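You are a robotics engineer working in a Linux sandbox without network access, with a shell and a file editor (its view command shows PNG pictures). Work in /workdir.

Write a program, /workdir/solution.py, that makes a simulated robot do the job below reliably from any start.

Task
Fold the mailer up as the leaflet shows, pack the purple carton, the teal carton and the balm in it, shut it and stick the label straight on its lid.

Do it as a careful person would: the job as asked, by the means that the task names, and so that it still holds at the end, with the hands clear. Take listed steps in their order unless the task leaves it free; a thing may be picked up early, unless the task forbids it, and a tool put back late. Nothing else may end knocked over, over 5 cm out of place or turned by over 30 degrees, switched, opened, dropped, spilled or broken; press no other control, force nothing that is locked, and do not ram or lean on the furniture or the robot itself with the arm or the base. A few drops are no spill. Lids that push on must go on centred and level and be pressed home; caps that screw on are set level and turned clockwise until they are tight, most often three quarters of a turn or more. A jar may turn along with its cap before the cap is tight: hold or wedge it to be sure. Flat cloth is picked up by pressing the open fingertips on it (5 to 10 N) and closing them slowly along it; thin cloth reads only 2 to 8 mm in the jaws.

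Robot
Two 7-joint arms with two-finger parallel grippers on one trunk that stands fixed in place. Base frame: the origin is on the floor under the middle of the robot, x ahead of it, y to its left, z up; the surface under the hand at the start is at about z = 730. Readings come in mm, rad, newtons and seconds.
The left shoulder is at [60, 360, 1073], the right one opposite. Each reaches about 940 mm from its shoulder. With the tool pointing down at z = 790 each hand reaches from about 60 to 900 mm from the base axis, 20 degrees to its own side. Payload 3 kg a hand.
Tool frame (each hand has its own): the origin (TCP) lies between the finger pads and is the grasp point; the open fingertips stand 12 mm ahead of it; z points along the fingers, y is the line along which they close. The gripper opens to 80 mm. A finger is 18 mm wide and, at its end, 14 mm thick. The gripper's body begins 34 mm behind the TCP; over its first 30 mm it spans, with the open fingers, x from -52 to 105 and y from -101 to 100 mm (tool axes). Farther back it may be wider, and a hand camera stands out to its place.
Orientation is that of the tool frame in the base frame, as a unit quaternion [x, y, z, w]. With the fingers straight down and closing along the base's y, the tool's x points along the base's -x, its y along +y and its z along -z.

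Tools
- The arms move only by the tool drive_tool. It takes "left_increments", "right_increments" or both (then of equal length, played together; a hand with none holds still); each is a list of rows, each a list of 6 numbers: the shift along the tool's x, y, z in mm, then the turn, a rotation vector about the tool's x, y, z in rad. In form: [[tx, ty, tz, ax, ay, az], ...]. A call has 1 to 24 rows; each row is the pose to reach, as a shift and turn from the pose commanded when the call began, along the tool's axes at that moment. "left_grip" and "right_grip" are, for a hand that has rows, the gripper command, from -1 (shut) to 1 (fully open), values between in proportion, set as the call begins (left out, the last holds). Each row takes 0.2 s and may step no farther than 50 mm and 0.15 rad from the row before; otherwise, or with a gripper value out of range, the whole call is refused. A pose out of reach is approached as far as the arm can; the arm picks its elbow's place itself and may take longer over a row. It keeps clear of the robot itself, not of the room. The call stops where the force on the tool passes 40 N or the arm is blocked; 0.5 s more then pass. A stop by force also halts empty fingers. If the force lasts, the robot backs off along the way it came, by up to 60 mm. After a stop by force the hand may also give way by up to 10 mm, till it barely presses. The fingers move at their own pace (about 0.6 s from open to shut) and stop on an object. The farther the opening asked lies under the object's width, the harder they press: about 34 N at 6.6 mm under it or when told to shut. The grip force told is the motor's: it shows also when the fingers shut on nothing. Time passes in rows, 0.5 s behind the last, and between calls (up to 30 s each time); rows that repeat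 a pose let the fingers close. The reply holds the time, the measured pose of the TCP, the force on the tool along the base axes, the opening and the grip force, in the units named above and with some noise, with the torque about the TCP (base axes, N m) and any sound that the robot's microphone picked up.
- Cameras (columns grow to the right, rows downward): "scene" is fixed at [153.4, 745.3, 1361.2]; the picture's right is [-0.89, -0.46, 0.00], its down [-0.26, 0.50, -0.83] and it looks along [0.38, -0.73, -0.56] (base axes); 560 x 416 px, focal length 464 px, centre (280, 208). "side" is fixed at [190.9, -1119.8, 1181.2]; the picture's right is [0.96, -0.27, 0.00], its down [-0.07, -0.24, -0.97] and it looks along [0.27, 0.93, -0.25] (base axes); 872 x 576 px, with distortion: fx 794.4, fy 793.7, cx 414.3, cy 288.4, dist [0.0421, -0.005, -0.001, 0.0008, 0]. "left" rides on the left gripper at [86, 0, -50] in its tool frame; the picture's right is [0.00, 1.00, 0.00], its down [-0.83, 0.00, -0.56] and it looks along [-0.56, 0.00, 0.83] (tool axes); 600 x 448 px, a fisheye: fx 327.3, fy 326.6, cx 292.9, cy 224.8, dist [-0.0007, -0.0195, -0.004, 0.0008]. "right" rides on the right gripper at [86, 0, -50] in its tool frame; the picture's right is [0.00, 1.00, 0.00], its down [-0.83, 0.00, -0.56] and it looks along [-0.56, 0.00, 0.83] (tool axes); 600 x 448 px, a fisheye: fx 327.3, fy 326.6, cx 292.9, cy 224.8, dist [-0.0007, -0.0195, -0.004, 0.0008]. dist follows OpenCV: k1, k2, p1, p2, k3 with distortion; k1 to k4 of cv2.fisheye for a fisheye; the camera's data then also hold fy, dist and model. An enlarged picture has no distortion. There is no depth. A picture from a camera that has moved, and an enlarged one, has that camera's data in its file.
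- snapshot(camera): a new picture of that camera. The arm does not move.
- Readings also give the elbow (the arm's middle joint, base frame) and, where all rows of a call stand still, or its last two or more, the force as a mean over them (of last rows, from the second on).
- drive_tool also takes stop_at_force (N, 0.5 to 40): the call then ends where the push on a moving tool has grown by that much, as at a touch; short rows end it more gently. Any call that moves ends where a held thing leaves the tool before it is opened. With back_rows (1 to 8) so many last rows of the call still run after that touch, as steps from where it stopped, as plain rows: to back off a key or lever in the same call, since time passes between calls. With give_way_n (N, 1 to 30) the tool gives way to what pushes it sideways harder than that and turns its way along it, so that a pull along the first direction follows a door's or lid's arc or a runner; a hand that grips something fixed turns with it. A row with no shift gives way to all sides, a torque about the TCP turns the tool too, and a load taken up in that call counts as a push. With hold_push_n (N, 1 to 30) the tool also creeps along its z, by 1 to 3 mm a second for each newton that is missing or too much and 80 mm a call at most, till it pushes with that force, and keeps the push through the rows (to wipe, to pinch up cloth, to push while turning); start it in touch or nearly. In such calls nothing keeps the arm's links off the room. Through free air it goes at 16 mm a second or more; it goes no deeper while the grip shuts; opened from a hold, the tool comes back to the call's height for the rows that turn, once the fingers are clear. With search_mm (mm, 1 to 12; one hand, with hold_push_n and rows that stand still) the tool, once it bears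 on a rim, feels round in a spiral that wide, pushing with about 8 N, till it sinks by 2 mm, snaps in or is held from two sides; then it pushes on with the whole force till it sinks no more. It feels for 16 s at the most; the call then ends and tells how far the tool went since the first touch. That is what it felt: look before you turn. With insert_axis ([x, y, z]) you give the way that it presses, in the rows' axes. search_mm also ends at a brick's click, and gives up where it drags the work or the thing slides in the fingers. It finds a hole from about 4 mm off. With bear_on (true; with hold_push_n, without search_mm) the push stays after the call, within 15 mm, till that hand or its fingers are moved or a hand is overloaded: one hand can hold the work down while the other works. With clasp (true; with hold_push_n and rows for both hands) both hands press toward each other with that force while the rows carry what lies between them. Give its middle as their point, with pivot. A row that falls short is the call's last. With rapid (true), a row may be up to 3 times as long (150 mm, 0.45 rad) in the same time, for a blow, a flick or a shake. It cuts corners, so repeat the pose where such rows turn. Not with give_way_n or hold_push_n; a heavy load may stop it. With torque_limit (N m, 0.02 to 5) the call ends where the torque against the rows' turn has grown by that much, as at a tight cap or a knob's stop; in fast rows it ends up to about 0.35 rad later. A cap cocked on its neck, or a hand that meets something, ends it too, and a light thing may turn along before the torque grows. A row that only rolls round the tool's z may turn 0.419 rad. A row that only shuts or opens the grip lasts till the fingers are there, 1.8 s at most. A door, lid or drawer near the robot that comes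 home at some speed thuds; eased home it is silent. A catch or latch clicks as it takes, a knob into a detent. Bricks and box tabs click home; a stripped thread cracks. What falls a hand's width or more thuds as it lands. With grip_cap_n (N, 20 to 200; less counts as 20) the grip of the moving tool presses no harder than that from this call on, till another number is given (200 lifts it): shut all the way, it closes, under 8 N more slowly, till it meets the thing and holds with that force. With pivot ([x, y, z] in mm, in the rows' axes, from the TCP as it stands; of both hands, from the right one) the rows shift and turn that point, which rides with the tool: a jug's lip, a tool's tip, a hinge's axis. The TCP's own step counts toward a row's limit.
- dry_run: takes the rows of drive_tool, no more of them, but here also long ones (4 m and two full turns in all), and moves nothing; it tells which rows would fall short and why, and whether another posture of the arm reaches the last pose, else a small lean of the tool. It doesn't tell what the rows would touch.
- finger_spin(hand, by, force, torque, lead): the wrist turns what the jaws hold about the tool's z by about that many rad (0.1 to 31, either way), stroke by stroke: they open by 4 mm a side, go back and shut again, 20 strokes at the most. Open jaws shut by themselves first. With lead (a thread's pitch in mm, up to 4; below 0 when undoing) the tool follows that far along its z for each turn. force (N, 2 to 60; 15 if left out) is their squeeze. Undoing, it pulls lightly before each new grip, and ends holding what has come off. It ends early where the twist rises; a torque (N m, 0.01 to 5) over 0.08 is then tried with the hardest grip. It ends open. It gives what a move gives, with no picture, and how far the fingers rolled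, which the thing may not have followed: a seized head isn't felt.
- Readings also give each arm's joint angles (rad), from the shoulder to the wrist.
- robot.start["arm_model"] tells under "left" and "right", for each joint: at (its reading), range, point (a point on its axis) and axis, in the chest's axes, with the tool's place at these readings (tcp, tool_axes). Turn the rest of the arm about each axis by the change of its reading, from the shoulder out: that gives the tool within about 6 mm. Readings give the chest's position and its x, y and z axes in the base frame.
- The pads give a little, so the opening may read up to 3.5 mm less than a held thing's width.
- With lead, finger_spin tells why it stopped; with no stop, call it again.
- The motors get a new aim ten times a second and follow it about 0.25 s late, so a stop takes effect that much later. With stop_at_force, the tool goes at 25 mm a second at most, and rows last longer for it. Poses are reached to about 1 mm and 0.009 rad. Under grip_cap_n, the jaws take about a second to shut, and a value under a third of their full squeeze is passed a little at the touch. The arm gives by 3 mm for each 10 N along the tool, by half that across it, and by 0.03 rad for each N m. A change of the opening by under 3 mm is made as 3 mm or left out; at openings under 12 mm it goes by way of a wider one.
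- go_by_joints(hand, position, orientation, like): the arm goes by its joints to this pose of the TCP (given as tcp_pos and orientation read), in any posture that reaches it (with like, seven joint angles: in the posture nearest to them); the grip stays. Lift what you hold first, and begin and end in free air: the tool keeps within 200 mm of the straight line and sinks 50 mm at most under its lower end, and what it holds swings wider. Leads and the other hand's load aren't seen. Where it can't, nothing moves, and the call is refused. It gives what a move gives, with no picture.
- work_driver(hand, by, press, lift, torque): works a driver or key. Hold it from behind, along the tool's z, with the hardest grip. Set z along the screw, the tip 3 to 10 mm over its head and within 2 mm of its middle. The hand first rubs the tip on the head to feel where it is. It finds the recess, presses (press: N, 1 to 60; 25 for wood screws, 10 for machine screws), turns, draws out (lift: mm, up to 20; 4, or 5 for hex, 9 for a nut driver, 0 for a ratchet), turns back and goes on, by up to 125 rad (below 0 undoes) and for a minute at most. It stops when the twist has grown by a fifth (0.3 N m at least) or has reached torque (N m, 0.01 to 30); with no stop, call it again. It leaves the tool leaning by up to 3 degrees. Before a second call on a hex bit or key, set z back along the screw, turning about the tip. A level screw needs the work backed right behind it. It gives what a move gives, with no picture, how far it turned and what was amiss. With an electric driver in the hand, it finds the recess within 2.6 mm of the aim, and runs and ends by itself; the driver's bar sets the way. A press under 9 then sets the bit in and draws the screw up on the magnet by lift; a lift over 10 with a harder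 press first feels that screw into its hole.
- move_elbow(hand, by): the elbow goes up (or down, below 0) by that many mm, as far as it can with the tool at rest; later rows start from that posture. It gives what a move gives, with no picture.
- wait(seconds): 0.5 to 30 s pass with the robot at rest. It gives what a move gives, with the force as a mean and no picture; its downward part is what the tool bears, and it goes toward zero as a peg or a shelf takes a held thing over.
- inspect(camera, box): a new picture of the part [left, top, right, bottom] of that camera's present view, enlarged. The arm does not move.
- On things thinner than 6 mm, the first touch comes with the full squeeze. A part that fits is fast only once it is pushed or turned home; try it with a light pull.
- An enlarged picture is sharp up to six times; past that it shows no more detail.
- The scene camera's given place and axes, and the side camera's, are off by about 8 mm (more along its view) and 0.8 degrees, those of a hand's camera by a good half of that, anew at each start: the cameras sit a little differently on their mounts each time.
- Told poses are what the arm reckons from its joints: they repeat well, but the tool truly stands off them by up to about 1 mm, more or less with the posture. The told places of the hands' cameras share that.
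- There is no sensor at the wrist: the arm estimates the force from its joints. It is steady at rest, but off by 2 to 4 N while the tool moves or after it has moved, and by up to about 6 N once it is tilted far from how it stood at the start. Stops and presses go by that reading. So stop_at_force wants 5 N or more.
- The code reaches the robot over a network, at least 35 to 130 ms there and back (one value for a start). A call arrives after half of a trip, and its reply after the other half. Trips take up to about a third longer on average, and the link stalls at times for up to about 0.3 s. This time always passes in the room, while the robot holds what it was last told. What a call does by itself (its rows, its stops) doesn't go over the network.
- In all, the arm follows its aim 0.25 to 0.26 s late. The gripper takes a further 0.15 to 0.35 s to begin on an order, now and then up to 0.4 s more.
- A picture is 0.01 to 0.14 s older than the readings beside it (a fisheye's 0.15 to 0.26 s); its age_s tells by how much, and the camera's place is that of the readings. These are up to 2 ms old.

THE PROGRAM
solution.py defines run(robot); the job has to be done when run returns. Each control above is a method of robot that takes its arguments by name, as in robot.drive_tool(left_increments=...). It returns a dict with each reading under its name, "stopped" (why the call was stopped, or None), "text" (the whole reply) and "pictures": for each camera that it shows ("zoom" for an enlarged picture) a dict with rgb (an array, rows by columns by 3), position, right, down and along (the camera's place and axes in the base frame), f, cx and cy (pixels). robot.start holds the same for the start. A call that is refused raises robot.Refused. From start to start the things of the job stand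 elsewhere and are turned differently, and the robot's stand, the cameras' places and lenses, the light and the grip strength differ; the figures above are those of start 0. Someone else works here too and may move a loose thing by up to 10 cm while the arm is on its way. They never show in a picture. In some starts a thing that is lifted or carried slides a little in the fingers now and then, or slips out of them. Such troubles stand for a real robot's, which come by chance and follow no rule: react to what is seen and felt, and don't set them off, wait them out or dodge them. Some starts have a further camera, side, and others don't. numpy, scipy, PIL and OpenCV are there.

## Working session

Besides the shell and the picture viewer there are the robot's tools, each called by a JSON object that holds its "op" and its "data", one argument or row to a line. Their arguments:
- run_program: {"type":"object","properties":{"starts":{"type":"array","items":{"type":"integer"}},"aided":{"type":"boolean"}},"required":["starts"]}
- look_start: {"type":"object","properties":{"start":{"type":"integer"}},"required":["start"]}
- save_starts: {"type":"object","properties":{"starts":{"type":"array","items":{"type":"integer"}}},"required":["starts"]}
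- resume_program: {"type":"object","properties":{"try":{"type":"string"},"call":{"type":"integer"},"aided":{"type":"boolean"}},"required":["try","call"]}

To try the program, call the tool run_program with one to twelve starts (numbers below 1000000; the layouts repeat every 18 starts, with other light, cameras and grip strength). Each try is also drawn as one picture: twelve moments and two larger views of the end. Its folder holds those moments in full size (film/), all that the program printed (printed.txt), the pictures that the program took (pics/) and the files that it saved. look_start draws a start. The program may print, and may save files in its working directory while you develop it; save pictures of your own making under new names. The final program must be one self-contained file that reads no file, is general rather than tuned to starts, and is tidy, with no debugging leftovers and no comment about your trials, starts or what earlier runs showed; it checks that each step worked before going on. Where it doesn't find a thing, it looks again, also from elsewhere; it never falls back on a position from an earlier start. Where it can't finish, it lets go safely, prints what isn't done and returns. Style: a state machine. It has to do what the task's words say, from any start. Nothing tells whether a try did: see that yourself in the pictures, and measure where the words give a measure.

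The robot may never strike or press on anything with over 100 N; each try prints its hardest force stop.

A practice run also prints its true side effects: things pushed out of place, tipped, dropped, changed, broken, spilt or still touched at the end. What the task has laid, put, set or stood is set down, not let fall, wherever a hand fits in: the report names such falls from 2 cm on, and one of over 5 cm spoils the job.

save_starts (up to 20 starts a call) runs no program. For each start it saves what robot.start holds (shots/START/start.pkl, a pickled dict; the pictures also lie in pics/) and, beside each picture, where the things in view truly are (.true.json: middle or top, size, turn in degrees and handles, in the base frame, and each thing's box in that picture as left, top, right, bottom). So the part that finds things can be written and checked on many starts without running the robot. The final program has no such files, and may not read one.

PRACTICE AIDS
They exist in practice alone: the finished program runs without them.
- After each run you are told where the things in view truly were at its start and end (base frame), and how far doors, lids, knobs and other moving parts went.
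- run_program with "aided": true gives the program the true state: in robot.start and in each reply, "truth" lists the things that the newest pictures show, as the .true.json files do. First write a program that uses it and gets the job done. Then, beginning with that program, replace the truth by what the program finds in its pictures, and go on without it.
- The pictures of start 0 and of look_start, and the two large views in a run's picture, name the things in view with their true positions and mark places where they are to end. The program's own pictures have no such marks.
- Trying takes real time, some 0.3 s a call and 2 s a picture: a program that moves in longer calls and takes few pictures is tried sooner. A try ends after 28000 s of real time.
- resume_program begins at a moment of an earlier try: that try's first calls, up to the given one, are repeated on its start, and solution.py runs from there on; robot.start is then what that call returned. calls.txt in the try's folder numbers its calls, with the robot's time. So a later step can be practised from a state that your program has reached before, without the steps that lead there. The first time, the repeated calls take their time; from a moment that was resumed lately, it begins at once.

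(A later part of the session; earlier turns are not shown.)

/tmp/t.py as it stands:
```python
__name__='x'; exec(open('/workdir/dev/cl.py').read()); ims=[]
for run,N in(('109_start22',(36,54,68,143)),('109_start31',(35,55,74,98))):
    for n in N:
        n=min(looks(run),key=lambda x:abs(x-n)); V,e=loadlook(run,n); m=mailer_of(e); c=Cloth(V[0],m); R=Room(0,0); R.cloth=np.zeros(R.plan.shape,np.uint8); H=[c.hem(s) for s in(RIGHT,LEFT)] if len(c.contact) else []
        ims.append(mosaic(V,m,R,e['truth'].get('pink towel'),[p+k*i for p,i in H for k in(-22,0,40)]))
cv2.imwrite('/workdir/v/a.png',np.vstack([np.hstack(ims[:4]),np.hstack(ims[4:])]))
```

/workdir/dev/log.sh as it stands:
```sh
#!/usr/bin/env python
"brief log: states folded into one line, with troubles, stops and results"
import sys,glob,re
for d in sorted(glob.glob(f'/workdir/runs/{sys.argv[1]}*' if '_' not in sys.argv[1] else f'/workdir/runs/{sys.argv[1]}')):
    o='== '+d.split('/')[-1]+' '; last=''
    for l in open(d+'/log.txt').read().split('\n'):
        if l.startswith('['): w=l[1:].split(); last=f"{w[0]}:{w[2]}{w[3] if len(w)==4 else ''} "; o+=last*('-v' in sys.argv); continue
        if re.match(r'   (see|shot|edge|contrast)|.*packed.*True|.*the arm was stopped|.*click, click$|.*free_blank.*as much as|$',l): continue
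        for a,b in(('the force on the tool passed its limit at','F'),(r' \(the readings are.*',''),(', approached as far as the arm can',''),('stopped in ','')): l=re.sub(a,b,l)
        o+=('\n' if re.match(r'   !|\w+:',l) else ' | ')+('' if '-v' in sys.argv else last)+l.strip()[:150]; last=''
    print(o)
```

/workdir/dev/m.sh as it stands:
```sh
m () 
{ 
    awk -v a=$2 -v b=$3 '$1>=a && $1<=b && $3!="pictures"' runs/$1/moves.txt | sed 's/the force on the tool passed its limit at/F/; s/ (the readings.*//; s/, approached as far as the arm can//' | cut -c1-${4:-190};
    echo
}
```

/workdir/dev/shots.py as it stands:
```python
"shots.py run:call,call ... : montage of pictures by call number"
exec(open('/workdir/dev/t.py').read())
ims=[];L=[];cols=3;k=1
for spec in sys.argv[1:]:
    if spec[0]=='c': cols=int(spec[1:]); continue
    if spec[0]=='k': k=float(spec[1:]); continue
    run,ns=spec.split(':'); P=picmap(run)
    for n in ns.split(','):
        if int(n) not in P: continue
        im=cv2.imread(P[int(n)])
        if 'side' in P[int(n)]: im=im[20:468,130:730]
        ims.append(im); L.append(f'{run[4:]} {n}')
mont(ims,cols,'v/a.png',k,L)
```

{"op": "run_program", "data": {
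  "starts": [173,175,176,179,166,163,169,164],
  "aided": true
}}

```text
start 173: the program ran to its end; ended at 1117 s after 706 calls; force stops 2, the hardest at 40 N; side effects: none; picture: runs/119_start173/film.png
truly, at the start (base frame, mm): mailer middle [455.0, 212.0, 732.0], turned -98.0 degrees; purple carton middle [692.0, -166.0, 749.0], turned -89.0 degrees; mailer inside top [459.0, 212.0, 733.0], turned -98.0 degrees; teal carton middle [635.0, -164.0, 749.0], turned -91.0 degrees; balm middle [579.0, -163.0, 747.0], turned -94.0 degrees; label middle [354.0, -224.0, 805.0], turned -71.0 degrees; label feeder middle [389.0, -211.0, 767.0], turned -71.0 degrees; mailer left lid wing middle [653.0, 297.0, 732.0], turned to -0.0 degrees (shut 90.0, open 0.0); mailer left back ear middle [562.0, 321.0, 732.0], turned to -0.0 degrees (shut 90.0, open 0.0); mailer lid middle [638.0, 188.0, 732.0], turned to 0.0 degrees (shut 90.0, open 0.0); mailer back wall middle [547.0, 200.0, 732.0], turned to -0.2 degrees (shut 90.0, open 0.0); swatch stick middle [524.0, -368.0, 748.0], turned 89.0 degrees; leaflet middle [860.0, 208.0, 863.0], turned -90.0 degrees; mailer left outer wall middle [472.0, 341.0, 733.0], turned to 1.4 degrees (shut 90.0, open 0.0); mailer tuck flap middle [725.0, 176.0, 732.0], turned to 0.0 degrees (shut 90.0, open 0.0); mailer left wall top middle [477.0, 376.0, 734.0], turned to 1.5 degrees (shut 90.0, open 0.0)
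truly, at the end (base frame, mm): mailer middle [452.0, 118.0, 731.0], turned -91.0 degrees; label middle [453.0, 101.0, 794.0], turned -90.0 degrees; mailer left wall top middle [453.0, 213.0, 795.0], turned to 86.8 degrees (shut 90.0, open 0.0); mailer right wall top middle [451.0, 23.0, 795.0], turned to 87.6 degrees (shut 90.0, open 0.0); mailer left lid wing middle [454.0, 205.0, 769.0], turned to 89.7 degrees (shut 90.0, open 0.0); mailer left outer wall middle [453.0, 216.0, 763.0], turned to 89.6 degrees (shut 90.0, open 0.0); mailer right outer wall middle [451.0, 19.0, 763.0], turned to 89.6 degrees (shut 90.0, open 0.0); mailer right lid wing middle [452.0, 33.0, 769.0], turned to 94.3 degrees (shut 90.0, open 0.0); mailer left inner wall middle [453.0, 209.0, 764.0], turned to 92.5 degrees (shut 90.0, open 0.0); mailer right inner wall middle [452.0, 26.0, 764.0], turned to 91.8 degrees (shut 90.0, open 0.0); label feeder middle [389.0, -211.0, 767.0], turned -71.0 degrees; mailer lid middle [453.0, 118.0, 792.0], turned to 91.5 degrees (shut 90.0, open 0.0); pink towel middle [516.0, 497.0, 753.0], its own corners [[562.0, 575.0, 733.0], [417.0, 456.0, 733.0], [565.0, 523.0, 783.0], [678.0, 498.0, 734.0]], 24% lying open; mailer back wall middle [514.0, 117.0, 763.0], turned to 90.7 degrees (shut 90.0, open 0.0); goods board middle [635.0, -164.0, 733.0], turned -91.0 degrees; mailer front wall middle [391.0, 118.0, 763.0], turned to 89.4 degrees (shut 90.0, open 0.0)
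truly, parts that move: mailer left lid wing turns from 90 (shut) to 0 (open) degrees: -0 at the start, -0 to 171.4 on the way, 89.7 at the end; mailer left back ear turns from 90 (shut) to 0 (open) degrees: -0 at the start, -7.7 to 140.2 on the way, 89.5 at the end; mailer lid turns from 90 (shut) to 0 (open) degrees: 0 at the start, -140 to 91.5 on the way, 91.5 at the end; mailer back wall turns from 90 (shut) to 0 (open) degrees: -0.2 at the start, -1.2 to 138.5 on the way, 90.7 at the end; mailer left outer wall turns from 90 (shut) to 0 (open) degrees: 1.4 at the start, -0.7 to 90.4 on the way, 89.6 at the end; mailer tuck flap turns from 90 (shut) to 0 (open) degrees: 0 at the start, 0 to 126.5 on the way, 88.1 at the end; mailer left wall top turns from 90 (shut) to 0 (open) degrees: 1.5 at the start, -1.2 to 98.8 on the way, 86.8 at the end; mailer front wall turns from 90 (shut) to 0 (open) degrees: 0 at the start, 0 to 146.9 on the way, 89.4 at the end

start 175: the program ran to its end; ended at 440 s after 355 calls; force stops 0; side effects: none; picture: runs/119_start175/film.png
truly, at the start (base frame, mm): mailer middle [452.0, 232.0, 732.0], turned -106.0 degrees; purple carton middle [698.0, -30.0, 749.0], turned -73.0 degrees; mailer inside top [455.0, 231.0, 733.0], turned -106.0 degrees; teal carton middle [643.0, -45.0, 749.0], turned -75.0 degrees; balm middle [589.0, -60.0, 747.0], turned -78.0 degrees; label middle [372.0, -163.0, 805.0], turned -82.0 degrees; swatch stick middle [642.0, -318.0, 748.0], turned 91.0 degrees; swatch stick middle [608.0, -318.0, 748.0], turned 90.0 degrees; swatch stick middle [679.0, -318.0, 748.0], turned 89.0 degrees; swatch stick middle [574.0, -318.0, 748.0], turned 89.0 degrees; swatch stick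 middle [713.0, -318.0, 748.0], turned 90.0 degrees; stick rest middle [660.0, -320.0, 737.0], turned -90.0 degrees; swatch stick middle [747.0, -318.0, 748.0], turned 91.0 degrees; goods board middle [643.0, -45.0, 733.0], turned -75.0 degrees; label feeder middle [410.0, -158.0, 767.0], turned -82.0 degrees; mailer left outer wall middle [488.0, 357.0, 732.0], turned to 1.0 degrees (shut 90.0, open 0.0)
truly, at the end (base frame, mm): mailer middle [461.0, 138.0, 732.0], turned -90.0 degrees; purple carton middle [703.0, -54.0, 749.0], turned -81.0 degrees; mailer inside top [465.0, 138.0, 733.0], turned -90.0 degrees; teal carton middle [644.0, -71.0, 749.0], turned -85.0 degrees; balm middle [589.0, -69.0, 747.0], turned -88.0 degrees; label middle [372.0, -163.0, 805.0], turned -83.0 degrees; label feeder middle [410.0, -158.0, 767.0], turned -83.0 degrees; mailer left inner wall middle [463.0, 337.0, 733.0], turned to -0.0 degrees (shut 90.0, open 0.0); mailer right inner wall middle [460.0, -61.0, 733.0], turned to 0.5 degrees (shut 90.0, open 0.0); mailer right wall top middle [460.0, -27.0, 732.0], turned to 0.4 degrees (shut 90.0, open 0.0); mailer right front ear middle [391.0, 17.0, 761.0], turned to -12.2 degrees (shut 90.0, open 0.0); mailer left wall top middle [463.0, 303.0, 733.0], turned to -0.3 degrees (shut 90.0, open 0.0); mailer left front ear middle [392.0, 260.0, 761.0], turned to -12.2 degrees (shut 90.0, open 0.0); mailer right outer wall middle [460.0, 8.0, 732.0], turned to 0.6 degrees (shut 90.0, open 0.0); mailer left outer wall middle [462.0, 268.0, 732.0], turned to 0.9 degrees (shut 90.0, open 0.0); mailer right back ear middle [552.0, 15.0, 732.0], turned to 1.3 degrees (shut 90.0, open 0.0)
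truly, parts that move: mailer left outer wall turns from 90 (shut) to 0 (open) degrees: 1 at the start, -0 to 15.4 on the way, 0.9 at the end; mailer front wall turns from 90 (shut) to 0 (open) degrees: -0 at the start, -0 to 146.8 on the way, 85.5 at the end; mailer left front ear turns from 90 (shut) to 0 (open) degrees: -0 at the start, -12.2 to 0.1 on the way, -12.2 at the end; mailer right inner wall turns from 90 (shut) to 0 (open) degrees: -0 at the start, -0 to 0.5 on the way, 0.5 at the end; mailer left wall top turns from 90 (shut) to 0 (open) degrees: 1.3 at the start, -0.3 to 7.4 on the way, -0.3 at the end; mailer right front ear turns from 90 (shut) to 0 (open) degrees: 0.1 at the start, -27.9 to 1.3 on the way, -12.2 at the end; mailer back wall turns from 90 (shut) to 0 (open) degrees: -0.1 at the start, -0.8 to 0.7 on the way, -0 at the end; mailer right outer wall turns from 90 (shut) to 0 (open) degrees: 0.2 at the start, -0 to 3.1 on the way, 0.6 at the end

start 176: the program ran to its end; ended at 934 s after 554 calls; force stops 1, the hardest at 48 N; side effects: none; picture: runs/119_start176/film.png
truly, at the start (base frame, mm): mailer middle [461.0, 298.0, 732.0], turned -52.0 degrees; purple carton middle [698.0, -57.0, 749.0], turned -72.0 degrees; mailer inside top [464.0, 301.0, 733.0], turned -52.0 degrees; teal carton middle [643.0, -72.0, 749.0], turned -75.0 degrees; balm middle [589.0, -86.0, 747.0], turned -78.0 degrees; label middle [331.0, -57.0, 805.0], turned -100.0 degrees; mailer back wall middle [534.0, 356.0, 732.0], turned to -0.0 degrees (shut 90.0, open 0.0); mailer lid middle [605.0, 413.0, 731.0], turned to 0.0 degrees (shut 90.0, open 0.0); label feeder middle [369.0, -64.0, 767.0], turned -100.0 degrees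; mailer right back ear middle [609.0, 260.0, 732.0], turned to 0.0 degrees (shut 90.0, open 0.0); mailer right lid wing middle [675.0, 327.0, 732.0], turned to 0.0 degrees (shut 90.0, open 0.0); mailer left back ear middle [456.0, 451.0, 732.0], turned to 0.0 degrees (shut 90.0, open 0.0); mailer right outer wall middle [542.0, 197.0, 732.0], turned to 0.0 degrees (shut 90.0, open 0.0); mailer left lid wing middle [537.0, 500.0, 732.0], turned to 0.1 degrees (shut 90.0, open 0.0); swatch stick middle [524.0, -268.0, 748.0], turned 89.0 degrees; swatch stick middle [558.0, -268.0, 748.0], turned 90.0 degrees
truly, at the end (base frame, mm): mailer middle [455.0, 168.0, 731.0], turned -90.0 degrees; label middle [457.0, 151.0, 794.0], turned -90.0 degrees; mailer left wall top middle [454.0, 263.0, 795.0], turned to 90.0 degrees (shut 90.0, open 0.0); mailer right wall top middle [456.0, 73.0, 795.0], turned to 87.4 degrees (shut 90.0, open 0.0); mailer left lid wing middle [455.0, 255.0, 769.0], turned to 89.4 degrees (shut 90.0, open 0.0); mailer left outer wall middle [454.0, 266.0, 763.0], turned to 89.6 degrees (shut 90.0, open 0.0); mailer right outer wall middle [456.0, 69.0, 763.0], turned to 89.6 degrees (shut 90.0, open 0.0); mailer right lid wing middle [457.0, 83.0, 769.0], turned to 95.4 degrees (shut 90.0, open 0.0); mailer left inner wall middle [455.0, 259.0, 764.0], turned to 89.4 degrees (shut 90.0, open 0.0); mailer right inner wall middle [456.0, 76.0, 764.0], turned to 91.9 degrees (shut 90.0, open 0.0); label feeder middle [369.0, -64.0, 767.0], turned -100.0 degrees; mailer lid middle [456.0, 168.0, 792.0], turned to 91.5 degrees (shut 90.0, open 0.0); goods board middle [643.0, -72.0, 733.0], turned -75.0 degrees; mailer back wall middle [516.0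, 168.0, 763.0], turned to 90.7 degrees (shut 90.0, open 0.0); mailer front wall middle [393.0, 167.0, 763.0], turned to 89.5 degrees (shut 90.0, open 0.0); pink towel middle [517.0, 584.0, 751.0], its own corners [[563.0, 674.0, 733.0], [452.0, 599.0, 733.0], [388.0, 528.0, 738.0], [679.0, 602.0, 733.0]], 30% lying open
truly, parts that move: mailer back wall turns from 90 (shut) to 0 (open) degrees: -0 at the start, -0 to 138.7 on the way, 90.7 at the end; mailer lid turns from 90 (shut) to 0 (open) degrees: 0 at the start, -140 to 91.5 on the way, 91.5 at the end; mailer right back ear turns from 90 (shut) to 0 (open) degrees: 0 at the start, -8 to 140.1 on the way, 89.6 at the end; mailer right lid wing turns from 90 (shut) to 0 (open) degrees: 0 at the start, 0 to 171.6 on the way, 95.4 at the end; mailer left back ear turns from 90 (shut) to 0 (open) degrees: 0 at the start, -8 to 140.1 on the way, 89.5 at the end; mailer right outer wall turns from 90 (shut) to 0 (open) degrees: 0 at the start, -2.6 to 90.4 on the way, 89.6 at the end; mailer left lid wing turns from 90 (shut) to 0 (open) degrees: 0.1 at the start, -0 to 171.8 on the way, 89.4 at the end; mailer front wall turns from 90 (shut) to 0 (open) degrees: 0 at the start, 0 to 146.3 on the way, 89.5 at the end

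start 179: the program ran to its end; ended at 871 s after 510 calls; force stops 1, the hardest at 40 N; side effects: none; picture: runs/119_start179/film.png
truly, at the start (base frame, mm): mailer middle [495.0, 203.0, 732.0], turned -117.0 degrees; purple carton middle [672.0, -160.0, 749.0], turned -152.0 degrees; mailer inside top [498.0, 201.0, 733.0], turned -117.0 degrees; teal carton middle [647.0, -109.0, 749.0], turned -154.0 degrees; balm middle [622.0, -58.0, 747.0], turned -157.0 degrees; label middle [383.0, -168.0, 805.0], turned -62.0 degrees; mailer left outer wall middle [554.0, 319.0, 732.0], turned to 0.1 degrees (shut 90.0, open 0.0); mailer front wall middle [412.0, 245.0, 732.0], turned to 0.0 degrees (shut 90.0, open 0.0); mailer left front ear middle [469.0, 353.0, 732.0], turned to 0.4 degrees (shut 90.0, open 0.0); mailer left wall top middle [570.0, 350.0, 732.0], turned to 0.8 degrees (shut 90.0, open 0.0); mailer back wall middle [578.0, 160.0, 732.0], turned to -0.0 degrees (shut 90.0, open 0.0); mailer left back ear middle [632.0, 270.0, 732.0], turned to 0.1 degrees (shut 90.0, open 0.0); mailer left inner wall middle [585.0, 380.0, 733.0], turned to 0.7 degrees (shut 90.0, open 0.0); mailer right outer wall middle [436.0, 87.0, 732.0], turned to -0.0 degrees (shut 90.0, open 0.0); swatch stick middle [679.0, -318.0, 748.0], turned 89.0 degrees; mailer right front ear middle [358.0, 135.0, 732.0], turned to 0.5 degrees (shut 90.0, open 0.0)
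truly, at the end (base frame, mm): mailer middle [454.0, 129.0, 731.0], turned -89.0 degrees; label middle [458.0, 112.0, 794.0], turned -88.0 degrees; mailer right wall top middle [457.0, 34.0, 795.0], turned to 81.2 degrees (shut 90.0, open 0.0); mailer left wall top middle [452.0, 224.0, 795.0], turned to 83.2 degrees (shut 90.0, open 0.0); label feeder middle [417.0, -150.0, 767.0], turned -62.0 degrees; mailer right outer wall middle [457.0, 31.0, 763.0], turned to 89.6 degrees (shut 90.0, open 0.0); mailer right lid wing middle [457.0, 44.0, 769.0], turned to 95.2 degrees (shut 90.0, open 0.0); mailer left lid wing middle [453.0, 216.0, 769.0], turned to 89.9 degrees (shut 90.0, open 0.0); mailer right inner wall middle [457.0, 38.0, 765.0], turned to 98.1 degrees (shut 90.0, open 0.0); mailer left outer wall middle [452.0, 228.0, 763.0], turned to 89.6 degrees (shut 90.0, open 0.0); mailer left inner wall middle [452.0, 220.0, 764.0], turned to 96.1 degrees (shut 90.0, open 0.0); mailer lid middle [455.0, 129.0, 792.0], turned to 91.5 degrees (shut 90.0, open 0.0); mailer back wall middle [515.0, 131.0, 763.0], turned to 90.7 degrees (shut 90.0, open 0.0); goods board middle [647.0, -109.0, 733.0], turned -154.0 degrees; mailer front wall middle [393.0, 128.0, 763.0], turned to 89.4 degrees (shut 90.0, open 0.0); pink towel middle [557.0, 533.0, 752.0], its own corners [[614.0, 623.0, 733.0], [502.0, 549.0, 732.0], [432.0, 477.0, 733.0], [725.0, 544.0, 733.0]], 32% lying open
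truly, parts that move: mailer left outer wall turns from 90 (shut) to 0 (open) degrees: 0.1 at the start, -0.4 to 90.4 on the way, 89.6 at the end; mailer front wall turns from 90 (shut) to 0 (open) degrees: 0 at the start, 0 to 145.8 on the way, 89.4 at the end; mailer left front ear turns from 90 (shut) to 0 (open) degrees: 0.4 at the start, -10.8 to 138 on the way, 89.5 at the end; mailer left wall top turns from 90 (shut) to 0 (open) degrees: 0.8 at the start, -0.2 to 98.5 on the way, 83.2 at the end; mailer back wall turns from 90 (shut) to 0 (open) degrees: -0 at the start, -0 to 138.6 on the way, 90.7 at the end; mailer left back ear turns from 90 (shut) to 0 (open) degrees: 0.1 at the start, -7.9 to 139.7 on the way, 89.6 at the end; mailer left inner wall turns from 90 (shut) to 0 (open) degrees: 0.7 at the start, 0.1 to 103.6 on the way, 96.1 at the end; mailer right outer wall turns from 90 (shut) to 0 (open) degrees: -0 at the start, -0.2 to 90.4 on the way, 89.6 at the end

start 166: the program ran to its end; ended at 998 s after 638 calls; force stops 0; side effects: none; picture: runs/119_start166/film.png
truly, at the start (base frame, mm): mailer middle [452.0, 220.0, 732.0], turned 18.0 degrees; purple carton middle [682.0, -126.0, 749.0], turned -138.0 degrees; mailer inside top [450.0, 223.0, 733.0], turned 18.0 degrees; teal carton middle [646.0, -82.0, 749.0], turned -140.0 degrees; balm middle [610.0, -39.0, 747.0], turned -143.0 degrees; label middle [395.0, -142.0, 805.0], turned -112.0 degrees; mailer right outer wall middle [575.0, 259.0, 732.0], turned to -0.3 degrees (shut 90.0, open 0.0); mailer front wall middle [480.0, 131.0, 732.0], turned to -0.0 degrees (shut 90.0, open 0.0); mailer right front ear middle [596.0, 170.0, 732.0],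 turned to -0.0 degrees (shut 90.0, open 0.0); mailer right wall top middle [609.0, 270.0, 732.0], turned to -0.0 degrees (shut 90.0, open 0.0); mailer back wall middle [423.0, 308.0, 732.0], turned to 0.7 degrees (shut 90.0, open 0.0); mailer right back ear middle [540.0, 344.0, 733.0], turned to -0.0 degrees (shut 90.0, open 0.0); mailer right inner wall middle [641.0, 281.0, 732.0], turned to -0.0 degrees (shut 90.0, open 0.0); mailer left outer wall middle [328.0, 180.0, 732.0], turned to 0.2 degrees (shut 90.0, open 0.0); mailer left front ear middle [363.0, 95.0, 732.0], turned to 0.2 degrees (shut 90.0, open 0.0); label feeder middle [430.0, -157.0, 767.0], turned -112.0 degrees
truly, at the end (base frame, mm): label middle [459.0, 121.0, 794.0], turned -91.0 degrees; mailer left wall top middle [459.0, 234.0, 795.0], turned to 83.2 degrees (shut 90.0, open 0.0); mailer right wall top middle [457.0, 43.0, 795.0], turned to 82.2 degrees (shut 90.0, open 0.0); mailer left lid wing middle [460.0, 226.0, 769.0], turned to 89.4 degrees (shut 90.0, open 0.0); mailer left outer wall middle [459.0, 237.0, 763.0], turned to 89.6 degrees (shut 90.0, open 0.0); label feeder middle [430.0, -157.0, 767.0], turned -112.0 degrees; mailer left inner wall middle [459.0, 230.0, 764.0], turned to 96.1 degrees (shut 90.0, open 0.0); mailer right outer wall middle [457.0, 40.0, 763.0], turned to 89.6 degrees (shut 90.0, open 0.0); mailer right lid wing middle [457.0, 54.0, 769.0], turned to 95.1 degrees (shut 90.0, open 0.0); mailer right inner wall middle [457.0, 47.0, 764.0], turned to 97.1 degrees (shut 90.0, open 0.0); mailer lid middle [459.0, 139.0, 792.0], turned to 91.5 degrees (shut 90.0, open 0.0); goods board middle [646.0, -83.0, 733.0], turned -140.0 degrees; mailer back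 wall middle [519.0, 138.0, 763.0], turned to 90.7 degrees (shut 90.0, open 0.0); pink towel middle [538.0, 536.0, 751.0], its own corners [[563.0, 624.0, 733.0], [449.0, 543.0, 733.0], [401.0, 486.0, 733.0], [693.0, 573.0, 751.0]], 27% lying open; mailer front wall middle [396.0, 139.0, 763.0], turned to 89.4 degrees (shut 90.0, open 0.0); swatch stick middle [524.0, -318.0, 748.0], turned 89.0 degrees
truly, parts that move: mailer right outer wall turns from 90 (shut) to 0 (open) degrees: -0.3 at the start, -0.3 to 90.4 on the way, 89.6 at the end; mailer front wall turns from 90 (shut) to 0 (open) degrees: -0 at the start, -0 to 146.9 on the way, 89.4 at the end; mailer right front ear turns from 90 (shut) to 0 (open) degrees: -0 at the start, -27.9 to 139.2 on the way, 89.5 at the end; mailer right wall top turns from 90 (shut) to 0 (open) degrees: -0 at the start, -0.2 to 98.1 on the way, 82.2 at the end; mailer back wall turns from 90 (shut) to 0 (open) degrees: 0.7 at the start, -0 to 138.5 on the way, 90.7 at the end; mailer right back ear turns from 90 (shut) to 0 (open) degrees: -0 at the start, -7.5 to 140.1 on the way, 89.6 at the end; mailer right inner wall turns from 90 (shut) to 0 (open) degrees: -0 at the start, -0 to 109.8 on the way, 97.1 at the end; mailer left outer wall turns from 90 (shut) to 0 (open) degrees: 0.2 at the start, -1.9 to 90.4 on the way, 89.6 at the end

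start 163: the program ran to its end; ended at 910 s after 555 calls; force stops 1, the hardest at 40 N; side effects: none; picture: runs/119_start163/film.png
truly, at the start (base frame, mm): mailer middle [431.0, 87.0, 731.0], turned -102.0 degrees; purple carton middle [580.0, -269.0, 749.0], turned 84.0 degrees; mailer inside top [435.0, 87.0, 733.0], turned -102.0 degrees; teal carton middle [636.0, -277.0, 749.0], turned 82.0 degrees; balm middle [691.0, -285.0, 747.0], turned 79.0 degrees; label middle [369.0, -285.0, 805.0], turned -120.0 degrees; swatch stick middle [558.0, -468.0, 748.0], turned 90.0 degrees; swatch stick middle [524.0, -468.0, 748.0], turned 89.0 degrees; label feeder middle [402.0, -304.0, 767.0], turned -120.0 degrees; swatch stick middle [592.0, -468.0, 748.0], turned 91.0 degrees; swatch stick middle [629.0, -468.0, 748.0], turned 89.0 degrees; goods board middle [636.0, -277.0, 733.0], turned 82.0 degrees; stick rest middle [610.0, -470.0, 737.0], turned -90.0 degrees; swatch stick middle [663.0, -468.0, 748.0], turned 90.0 degrees; swatch stick middle [697.0, -468.0, 748.0], turned 91.0 degrees; mailer front wall middle [341.0, 106.0, 731.0], turned to 0.0 degrees (shut 90.0, open 0.0)
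truly, at the end (base frame, mm): mailer middle [452.0, 116.0, 731.0], turned -90.0 degrees; label middle [449.0, 97.0, 794.0], turned -90.0 degrees; mailer left wall top middle [452.0, 211.0, 795.0], turned to 89.9 degrees (shut 90.0, open 0.0); mailer right wall top middle [452.0, 20.0, 795.0], turned to 88.7 degrees (shut 90.0, open 0.0); pink towel middle [507.0, 385.0, 753.0], its own corners [[564.0, 473.0, 733.0], [452.0, 399.0, 732.0], [385.0, 333.0, 733.0], [675.0, 394.0, 733.0]], 31% lying open; mailer left lid wing middle [452.0, 203.0, 769.0], turned to 89.4 degrees (shut 90.0, open 0.0); mailer left outer wall middle [452.0, 214.0, 763.0], turned to 89.6 degrees (shut 90.0, open 0.0); mailer right outer wall middle [452.0, 17.0, 763.0], turned to 89.6 degrees (shut 90.0, open 0.0); mailer right lid wing middle [453.0, 31.0, 769.0], turned to 95.7 degrees (shut 90.0, open 0.0); mailer right inner wall middle [452.0, 24.0, 764.0], turned to 90.7 degrees (shut 90.0, open 0.0); mailer left inner wall middle [452.0, 207.0, 764.0], turned to 89.5 degrees (shut 90.0, open 0.0); mailer lid middle [452.0, 116.0, 792.0], turned to 91.5 degrees (shut 90.0, open 0.0); mailer back wall middle [513.0, 116.0, 763.0], turned to 90.7 degrees (shut 90.0, open 0.0); mailer tuck flap middle [393.0, 116.0, 762.0], turned to 88.1 degrees (shut 90.0, open 0.0); mailer front wall middle [390.0, 116.0, 763.0], turned to 89.4 degrees (shut 90.0, open 0.0); label feeder middle [402.0, -304.0, 767.0], turned -120.0 degrees
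truly, parts that move: mailer front wall turns from 90 (shut) to 0 (open) degrees: 0 at the start, 0 to 146.7 on the way, 89.4 at the end; mailer right inner wall turns from 90 (shut) to 0 (open) degrees: -0 at the start, -0 to 107.4 on the way, 90.7 at the end; mailer right wall top turns from 90 (shut) to 0 (open) degrees: -0 at the start, -0.2 to 98.6 on the way, 88.7 at the end; mailer right outer wall turns from 90 (shut) to 0 (open) degrees: 0 at the start, -0.2 to 90.4 on the way, 89.6 at the end; mailer left front ear turns from 90 (shut) to 0 (open) degrees: -0 at the start, -12.2 to 138.2 on the way, 89.5 at the end; mailer left wall top turns from 90 (shut) to 0 (open) degrees: 0.2 at the start, -0.2 to 98.3 on the way, 89.9 at the end; mailer left inner wall turns from 90 (shut) to 0 (open) degrees: 0.2 at the start, 0.1 to 104.2 on the way, 89.5 at the end; mailer left outer wall turns from 90 (shut) to 0 (open) degrees: 0.2 at the start, -1.2 to 90.4 on the way, 89.6 at the end

start 169: the program ran to its end; ended at 845 s after 496 calls; force stops 1, the hardest at 40 N; side effects: none; picture: runs/119_start169/film.png
truly, at the start (base frame, mm): mailer middle [431.0, 128.0, 731.0], turned -104.0 degrees; purple carton middle [702.0, -55.0, 749.0], turned -11.0 degrees; mailer inside top [435.0, 127.0, 733.0], turned -104.0 degrees; teal carton middle [689.0, -111.0, 749.0], turned -13.0 degrees; balm middle [677.0, -165.0, 747.0], turned -16.0 degrees; label middle [449.0, -166.0, 805.0], turned -117.0 degrees; swatch stick middle [608.0, -368.0, 748.0], turned 90.0 degrees; swatch stick middle [642.0, -368.0, 748.0], turned 91.0 degrees; swatch stick middle [574.0, -368.0, 748.0], turned 89.0 degrees; swatch stick middle [679.0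, -368.0, 748.0], turned 89.0 degrees; swatch stick middle [713.0, -368.0, 748.0], turned 90.0 degrees; stick rest middle [660.0, -370.0, 737.0], turned -90.0 degrees; label feeder middle [483.0, -183.0, 767.0], turned -117.0 degrees; swatch stick middle [747.0, -368.0, 748.0], turned 91.0 degrees; mailer left lid wing middle [638.0, 189.0, 731.0], turned to 0.0 degrees (shut 90.0, open 0.0); goods board middle [689.0, -111.0, 733.0], turned -13.0 degrees
truly, at the end (base frame, mm): mailer middle [457.0, 133.0, 731.0], turned -90.0 degrees; label middle [461.0, 116.0, 794.0], turned -90.0 degrees; mailer left wall top middle [458.0, 228.0, 795.0], turned to 81.4 degrees (shut 90.0, open 0.0); mailer right wall top middle [457.0, 38.0, 795.0], turned to 86.4 degrees (shut 90.0, open 0.0); mailer left lid wing middle [459.0, 220.0, 769.0], turned to 89.3 degrees (shut 90.0, open 0.0); mailer left outer wall middle [458.0, 232.0, 763.0], turned to 89.6 degrees (shut 90.0, open 0.0); label feeder middle [483.0, -184.0, 767.0], turned -117.0 degrees; mailer right outer wall middle [457.0, 35.0, 763.0], turned to 89.6 degrees (shut 90.0, open 0.0); mailer right lid wing middle [458.0, 48.0, 769.0], turned to 94.9 degrees (shut 90.0, open 0.0); mailer left inner wall middle [458.0, 225.0, 765.0], turned to 97.8 degrees (shut 90.0, open 0.0); mailer right inner wall middle [457.0, 42.0, 764.0], turned to 92.9 degrees (shut 90.0, open 0.0); mailer lid middle [458.0, 133.0, 792.0], turned to 91.5 degrees (shut 90.0, open 0.0); pink towel middle [558.0, 485.0, 753.0], its own corners [[614.0, 573.0, 733.0], [502.0, 499.0, 732.0], [433.0, 428.0, 733.0], [725.0, 494.0, 733.0]], 31% lying open; mailer back wall middle [518.0, 133.0, 763.0], turned to 90.7 degrees (shut 90.0, open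 0.0); mailer front wall middle [396.0, 134.0, 763.0], turned to 89.4 degrees (shut 90.0, open 0.0); goods board middle [689.0, -111.0, 733.0], turned -13.0 degrees
truly, parts that move: mailer left lid wing turns from 90 (shut) to 0 (open) degrees: 0 at the start, 0 to 171.4 on the way, 89.3 at the end; mailer left front ear turns from 90 (shut) to 0 (open) degrees: -0 at the start, -11.5 to 138.6 on the way, 89.5 at the end; mailer right inner wall turns from 90 (shut) to 0 (open) degrees: 0 at the start, 0 to 110.7 on the way, 92.9 at the end; mailer right wall top turns from 90 (shut) to 0 (open) degrees: 0 at the start, -0.2 to 98.6 on the way, 86.4 at the end; mailer left outer wall turns from 90 (shut) to 0 (open) degrees: 0 at the start, -0.1 to 90.4 on the way, 89.6 at the end; mailer left wall top turns from 90 (shut) to 0 (open) degrees: 0 at the start, -0.2 to 98.5 on the way, 81.4 at the end; mailer left inner wall turns from 90 (shut) to 0 (open) degrees: 0 at the start, 0 to 104.1 on the way, 97.8 at the end; mailer right outer wall turns from 90 (shut) to 0 (open) degrees: 0 at the start, -0.8 to 90.4 on the way, 89.6 at the end

start 164: the program ran to its end; ended at 810 s after 498 calls; force stops 2, the hardest at 40 N; side effects: none; picture: runs/119_start164/film.png
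truly, at the start (base frame, mm): mailer middle [456.0, 146.0, 731.0], turned -96.0 degrees; purple carton middle [748.0, -180.0, 749.0], turned -102.0 degrees; mailer inside top [460.0, 145.0, 733.0], turned -96.0 degrees; teal carton middle [693.0, -165.0, 749.0], turned -105.0 degrees; balm middle [639.0, -151.0, 747.0], turned -108.0 degrees; label middle [453.0, -208.0, 805.0], turned -58.0 degrees; mailer left lid wing middle [651.0, 237.0, 731.0], turned to 0.0 degrees (shut 90.0, open 0.0); mailer lid middle [639.0, 127.0, 731.0], turned to -0.0 degrees (shut 90.0, open 0.0); mailer left back ear middle [559.0, 258.0, 731.0], turned to 0.0 degrees (shut 90.0, open 0.0); mailer tuck flap middle [726.0, 119.0, 731.0], turned to -0.0 degrees (shut 90.0, open 0.0); label feeder middle [486.0, -188.0, 767.0], turned -58.0 degrees; mailer back wall middle [548.0, 136.0, 731.0], turned to -0.0 degrees (shut 90.0, open 0.0); swatch stick middle [624.0, -368.0, 748.0], turned 89.0 degrees; swatch stick middle [658.0, -368.0, 748.0], turned 90.0 degrees; mailer left outer wall middle [469.0, 275.0, 731.0], turned to 0.0 degrees (shut 90.0, open 0.0); mailer right lid wing middle [629.0, 17.0, 731.0], turned to 0.0 degrees (shut 90.0, open 0.0)
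truly, at the end (base frame, mm): mailer middle [461.0, 131.0, 731.0], turned -90.0 degrees; label middle [464.0, 114.0, 794.0], turned -90.0 degrees; mailer left wall top middle [461.0, 226.0, 795.0], turned to 82.1 degrees (shut 90.0, open 0.0); mailer right wall top middle [461.0, 35.0, 795.0], turned to 85.2 degrees (shut 90.0, open 0.0); mailer left lid wing middle [462.0, 218.0, 769.0], turned to 89.9 degrees (shut 90.0, open 0.0); mailer left outer wall middle [461.0, 229.0, 763.0], turned to 89.6 degrees (shut 90.0, open 0.0); label feeder middle [486.0, -188.0, 767.0], turned -58.0 degrees; mailer right outer wall middle [461.0, 32.0, 763.0], turned to 89.6 degrees (shut 90.0, open 0.0); mailer left inner wall middle [461.0, 222.0, 764.0], turned to 97.2 degrees (shut 90.0, open 0.0); mailer right lid wing middle [462.0, 46.0, 769.0], turned to 95.5 degrees (shut 90.0, open 0.0); mailer right inner wall middle [461.0, 39.0, 764.0], turned to 94.1 degrees (shut 90.0, open 0.0); mailer lid middle [462.0, 131.0, 792.0], turned to 91.5 degrees (shut 90.0, open 0.0); pink towel middle [608.0, 485.0, 753.0], its own corners [[664.0, 573.0, 733.0], [552.0, 499.0, 732.0], [489.0, 439.0, 733.0], [775.0, 494.0, 733.0]], 30% lying open; mailer back wall middle [522.0, 131.0, 763.0], turned to 90.7 degrees (shut 90.0, open 0.0); mailer front wall middle [399.0, 131.0, 763.0], turned to 89.4 degrees (shut 90.0, open 0.0); goods board middle [693.0, -165.0, 733.0], turned -105.0 degrees
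truly, parts that move: mailer left lid wing turns from 90 (shut) to 0 (open) degrees: 0 at the start, 0 to 171.8 on the way, 89.9 at the end; mailer lid turns from 90 (shut) to 0 (open) degrees: -0 at the start, -140 to 91.5 on the way, 91.5 at the end; mailer left back ear turns from 90 (shut) to 0 (open) degrees: 0 at the start, -9.3 to 139.9 on the way, 89.6 at the end; mailer tuck flap turns from 90 (shut) to 0 (open) degrees: -0 at the start, -0 to 126.6 on the way, 88.1 at the end; mailer back wall turns from 90 (shut) to 0 (open) degrees: -0 at the start, -0 to 139.3 on the way, 90.7 at the end; mailer left outer wall turns from 90 (shut) to 0 (open) degrees: 0 at the start, -0.8 to 90.4 on the way, 89.6 at the end; mailer right lid wing turns from 90 (shut) to 0 (open) degrees: 0 at the start, 0 to 172 on the way, 95.5 at the end; mailer left front ear turns from 90 (shut) to 0 (open) degrees: -0 at the start, -11 to 136.9 on the way, 89.5 at the end
```

```bash
cd /workdir; python dev/log.sh 119 | sed 's/ | [0-9a-z:_]* *cloth [^|]*//g' | cut -c1-330
```

```text
== 119_start163 | 32:unhook_cloth0 cloth 35 0 [507.8 380.0] [507.0, 385.0, 753.0]
236:crease_side1 ! 250 crease_side 470 row 2 (left hand): F 40 N
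388:lay_in2 ! 389 lay_in 599 heard: thud row 17 (right hand): the held thing left the tool; the commanded pose is now the measured one | 400:pick2 packed balm False (array([19.2, -175.8, 11.0]), 4.0, 0) | 532:press_label stuck [-2.5 -18.5] 0.0 | 548:check stuck [-2.0 -18.5] 0.0 | label [-1.7 -18.4 64.0] turn -0.02903881673833552
== 119_start164 
214:crease_side1 ! 228 crease_side 470 row 2 (left hand): F 40 N
273:roll_side1 ! 281 roll_side 503 row 7 (left hand): F 40 N | 475:press_label stuck [2.5 -17.0] 0.0 | 491:check stuck [2.0 -17.0] 0.0 | label [2.4 -16.5 64.0] turn -0.08169788760358188 2 [792.0, 796.0] | towel [] [[608.0, 485.0, 753.0]] | END [498 810s/1246]
== 119_start166 | 32:unhook_cloth0 cloth 35 19 [512.5 512.2] [509.0, 512.0, 748.0]| 122:unhook_cloth2 cloth 125 0 [536.6 535.6] [537.0, 537.0, 751.0]| 615:press_label stuck [1.5 -16.0] 0.0 | 631:check stuck [2.0 -16.0] 0.0 | label [0.9 -15.7 64.0] turn -0.21837770999138684 2 [792.0, 796.0] | towel [] [[538.0, 536.0, 751.0]] | EN
== 119_start169 
200:crease_side-1 ! 207 crease_side 470 row 2 (left hand): F 40 N | 472:press_label stuck [2.9 -15.9] 1.0 | 488:check stuck [3.0 -16.4] 1.0 | label [3.1 -17.2 64.0] turn 0.21314547174549148 2 [792.0, 796.0] | towel [] [[558.0, 485.0, 753.0]] | END [496 844s/1317]
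== 119_start173 | 32:unhook_cloth0 cloth 35 29 [504.9 449.0] [505.0, 441.0, 748.0]
! 91 unhook_cloth 237 row 2 (right hand): F 40 N
! 132 unhook_cloth 237 row 2 (right hand): F 40 N| 202:unhook_cloth4 cloth 205 0 [514.2 479.5] [516.0, 497.0, 753.0]| 683:press_label stuck [1.0 -17.0] 1.0 | 699:check stuck [1.0 -17.5] 1.0 | label [1.3 -17.8 64.0] turn 0.5667404537129812 2 [792.0, 796.0] | towel [] [[516.0, 497.0, 753.0]] | END [706 1116s/1970]
== 119_start175 | 32:unhook_cloth0 cloth 35 8 [551.6 525.1] [552.0, 526.0, 750.0]| 122:unhook_cloth2 cloth 125 16 [527.0 504.9] [520.0, 504.0, 748.0]
! 136 unhook_cloth 233 row 7 (left hand): the force on the tool changed by as much as was asked; the commanded pose now lies on the row's line, as far| 175:replace_cloth cloth 178 0 [585.6 565.0] [576.0, 558.0, 757.0]
! 180 replace_cloth 268 row 10 (left hand): the force on the tool changed by as much as was asked; the commanded pose now lies on the row's line, as f
239:fold_wings fold_wings: a wing does not rise
257:fold_wings fold_wings: a wing does not rise
277:fold_wings fold_wings: a wing does not rise
295:fold_wings fold_wings: a wing does not rise
315:fold_wings fold_wings: a wing does not rise
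337:fold_wings fold_wings: a wing does not rise | Not done: fold wings, and the steps after it. | towel [] [[550.0, 508.0, 753.0]] | END [355 440s/935]
== 119_start176 | 32:unhook_cloth0 cloth 35 0 [517.4 578.9] [517.0, 583.0, 751.0]
245:crease_side1 ! 264 crease_side 475 row 10 (left hand): F 48 N
crease_side: a side flap stays flat | 532:press_label stuck [1.5 -16.5] 0.0 | 548:check stuck [1.5 -16.5] 0.0 | label [1.0 -16.5 64.0] turn -0.5124539828718184 2 [792.0, 796.0] | towel [] [[517.0, 584.0, 751.0]] | END [554 933s/1453]
== 119_start179 
239:roll_side-1 ! 247 roll_side 503 row 7 (right hand): F 40 N | 486:press_label stuck [3.5 -17.5] 0.0 | 502:check stuck [3.5 -17.4] 1.0 | label [4.5 -18.5 64.0] turn 0.5252432467241306 2 [792.0, 796.0] | towel [] [[557.0, 533.0, 752.0]] | END [510 870s/1327]
```

```bash
cd /workdir; sed -n '/slide_to_edge/,/^\[277/p' runs/119_start175/log.txt | cut -c1-150; . dev/m.sh; m 119_start175 239 252 150; python dev/shots.py 119_start175:256,257,254,255 c2 k.9
```

```text
[192 243s/663] slide_to_edge
   see 205 [405.3 171.5 -0.5] s0.99 d0.3 err[0.3 0.5 -0.5]
[205 260s/684] fold_front
   see 224 [404.9 171.8 0.5] s0.95 d0.4 err[-0.1 0.8 -0.5] F=85 rfe=1/-12
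[224 292s/729] make_room lid fold_wings
   see 239 [464.7 179.9 -0.0] s0.94 d0.4 err[0.7 0.9 -0.0] rfe=0/-12
[239 311s/761] fold_wings
   see 251 [463.4 176.2 -1.0] s0.92 d0.4 err[0.4 1.2 0.0] rfe=0/-12
   shot 253
fold_wings: a wing does not rise
   see 257 [463.4 176.2 -1.0] s0.93 d0.4 err[0.4 1.2 0.0] rfe=1/-12
[257 330s/789] fold_wings
   see 269 [462.5 167.3 -1.1] s0.93 d0.4 err[0.5 1.3 -0.1] rfe=1/-12
   shot 271
fold_wings: a wing does not rise
   see 277 [462.5 167.2 -1.2] s0.93 d0.4 err[0.5 1.2 -0.2] rfe=-0/-12
[277 352s/820] fold_wings
240 315 fold_wings 367  L[198 117 62] F[0 0 0] w59.5 R[198 -117 62] F[-1 1 0] w60.0
244 317 fold_wings 368  L[199 117 9] F[-1 1 0] w59.5 R[198 -117 10] F[-2 1 6] w60.0
245 319 fold_wings 370  L[198 106 4] F[-2 6 1] w59.8 R[199 -105 9] F[-2 -5 12] w60.4
246 321 fold_wings 371  L[198 98 27] F[1 1 -2] w59.5 R[198 -98 27] F[1 1 0] w60.0
247 323 fold_wings 372  L[198 118 51] F[0 0 -1] w59.5 R[198 -117 50] F[1 2 -2] w60.0
248 326 withdraw 105  L[40 200 260] F[0 -1 -1] w79.6 R[40 -200 260] F[2 1 -1] w80.1
```

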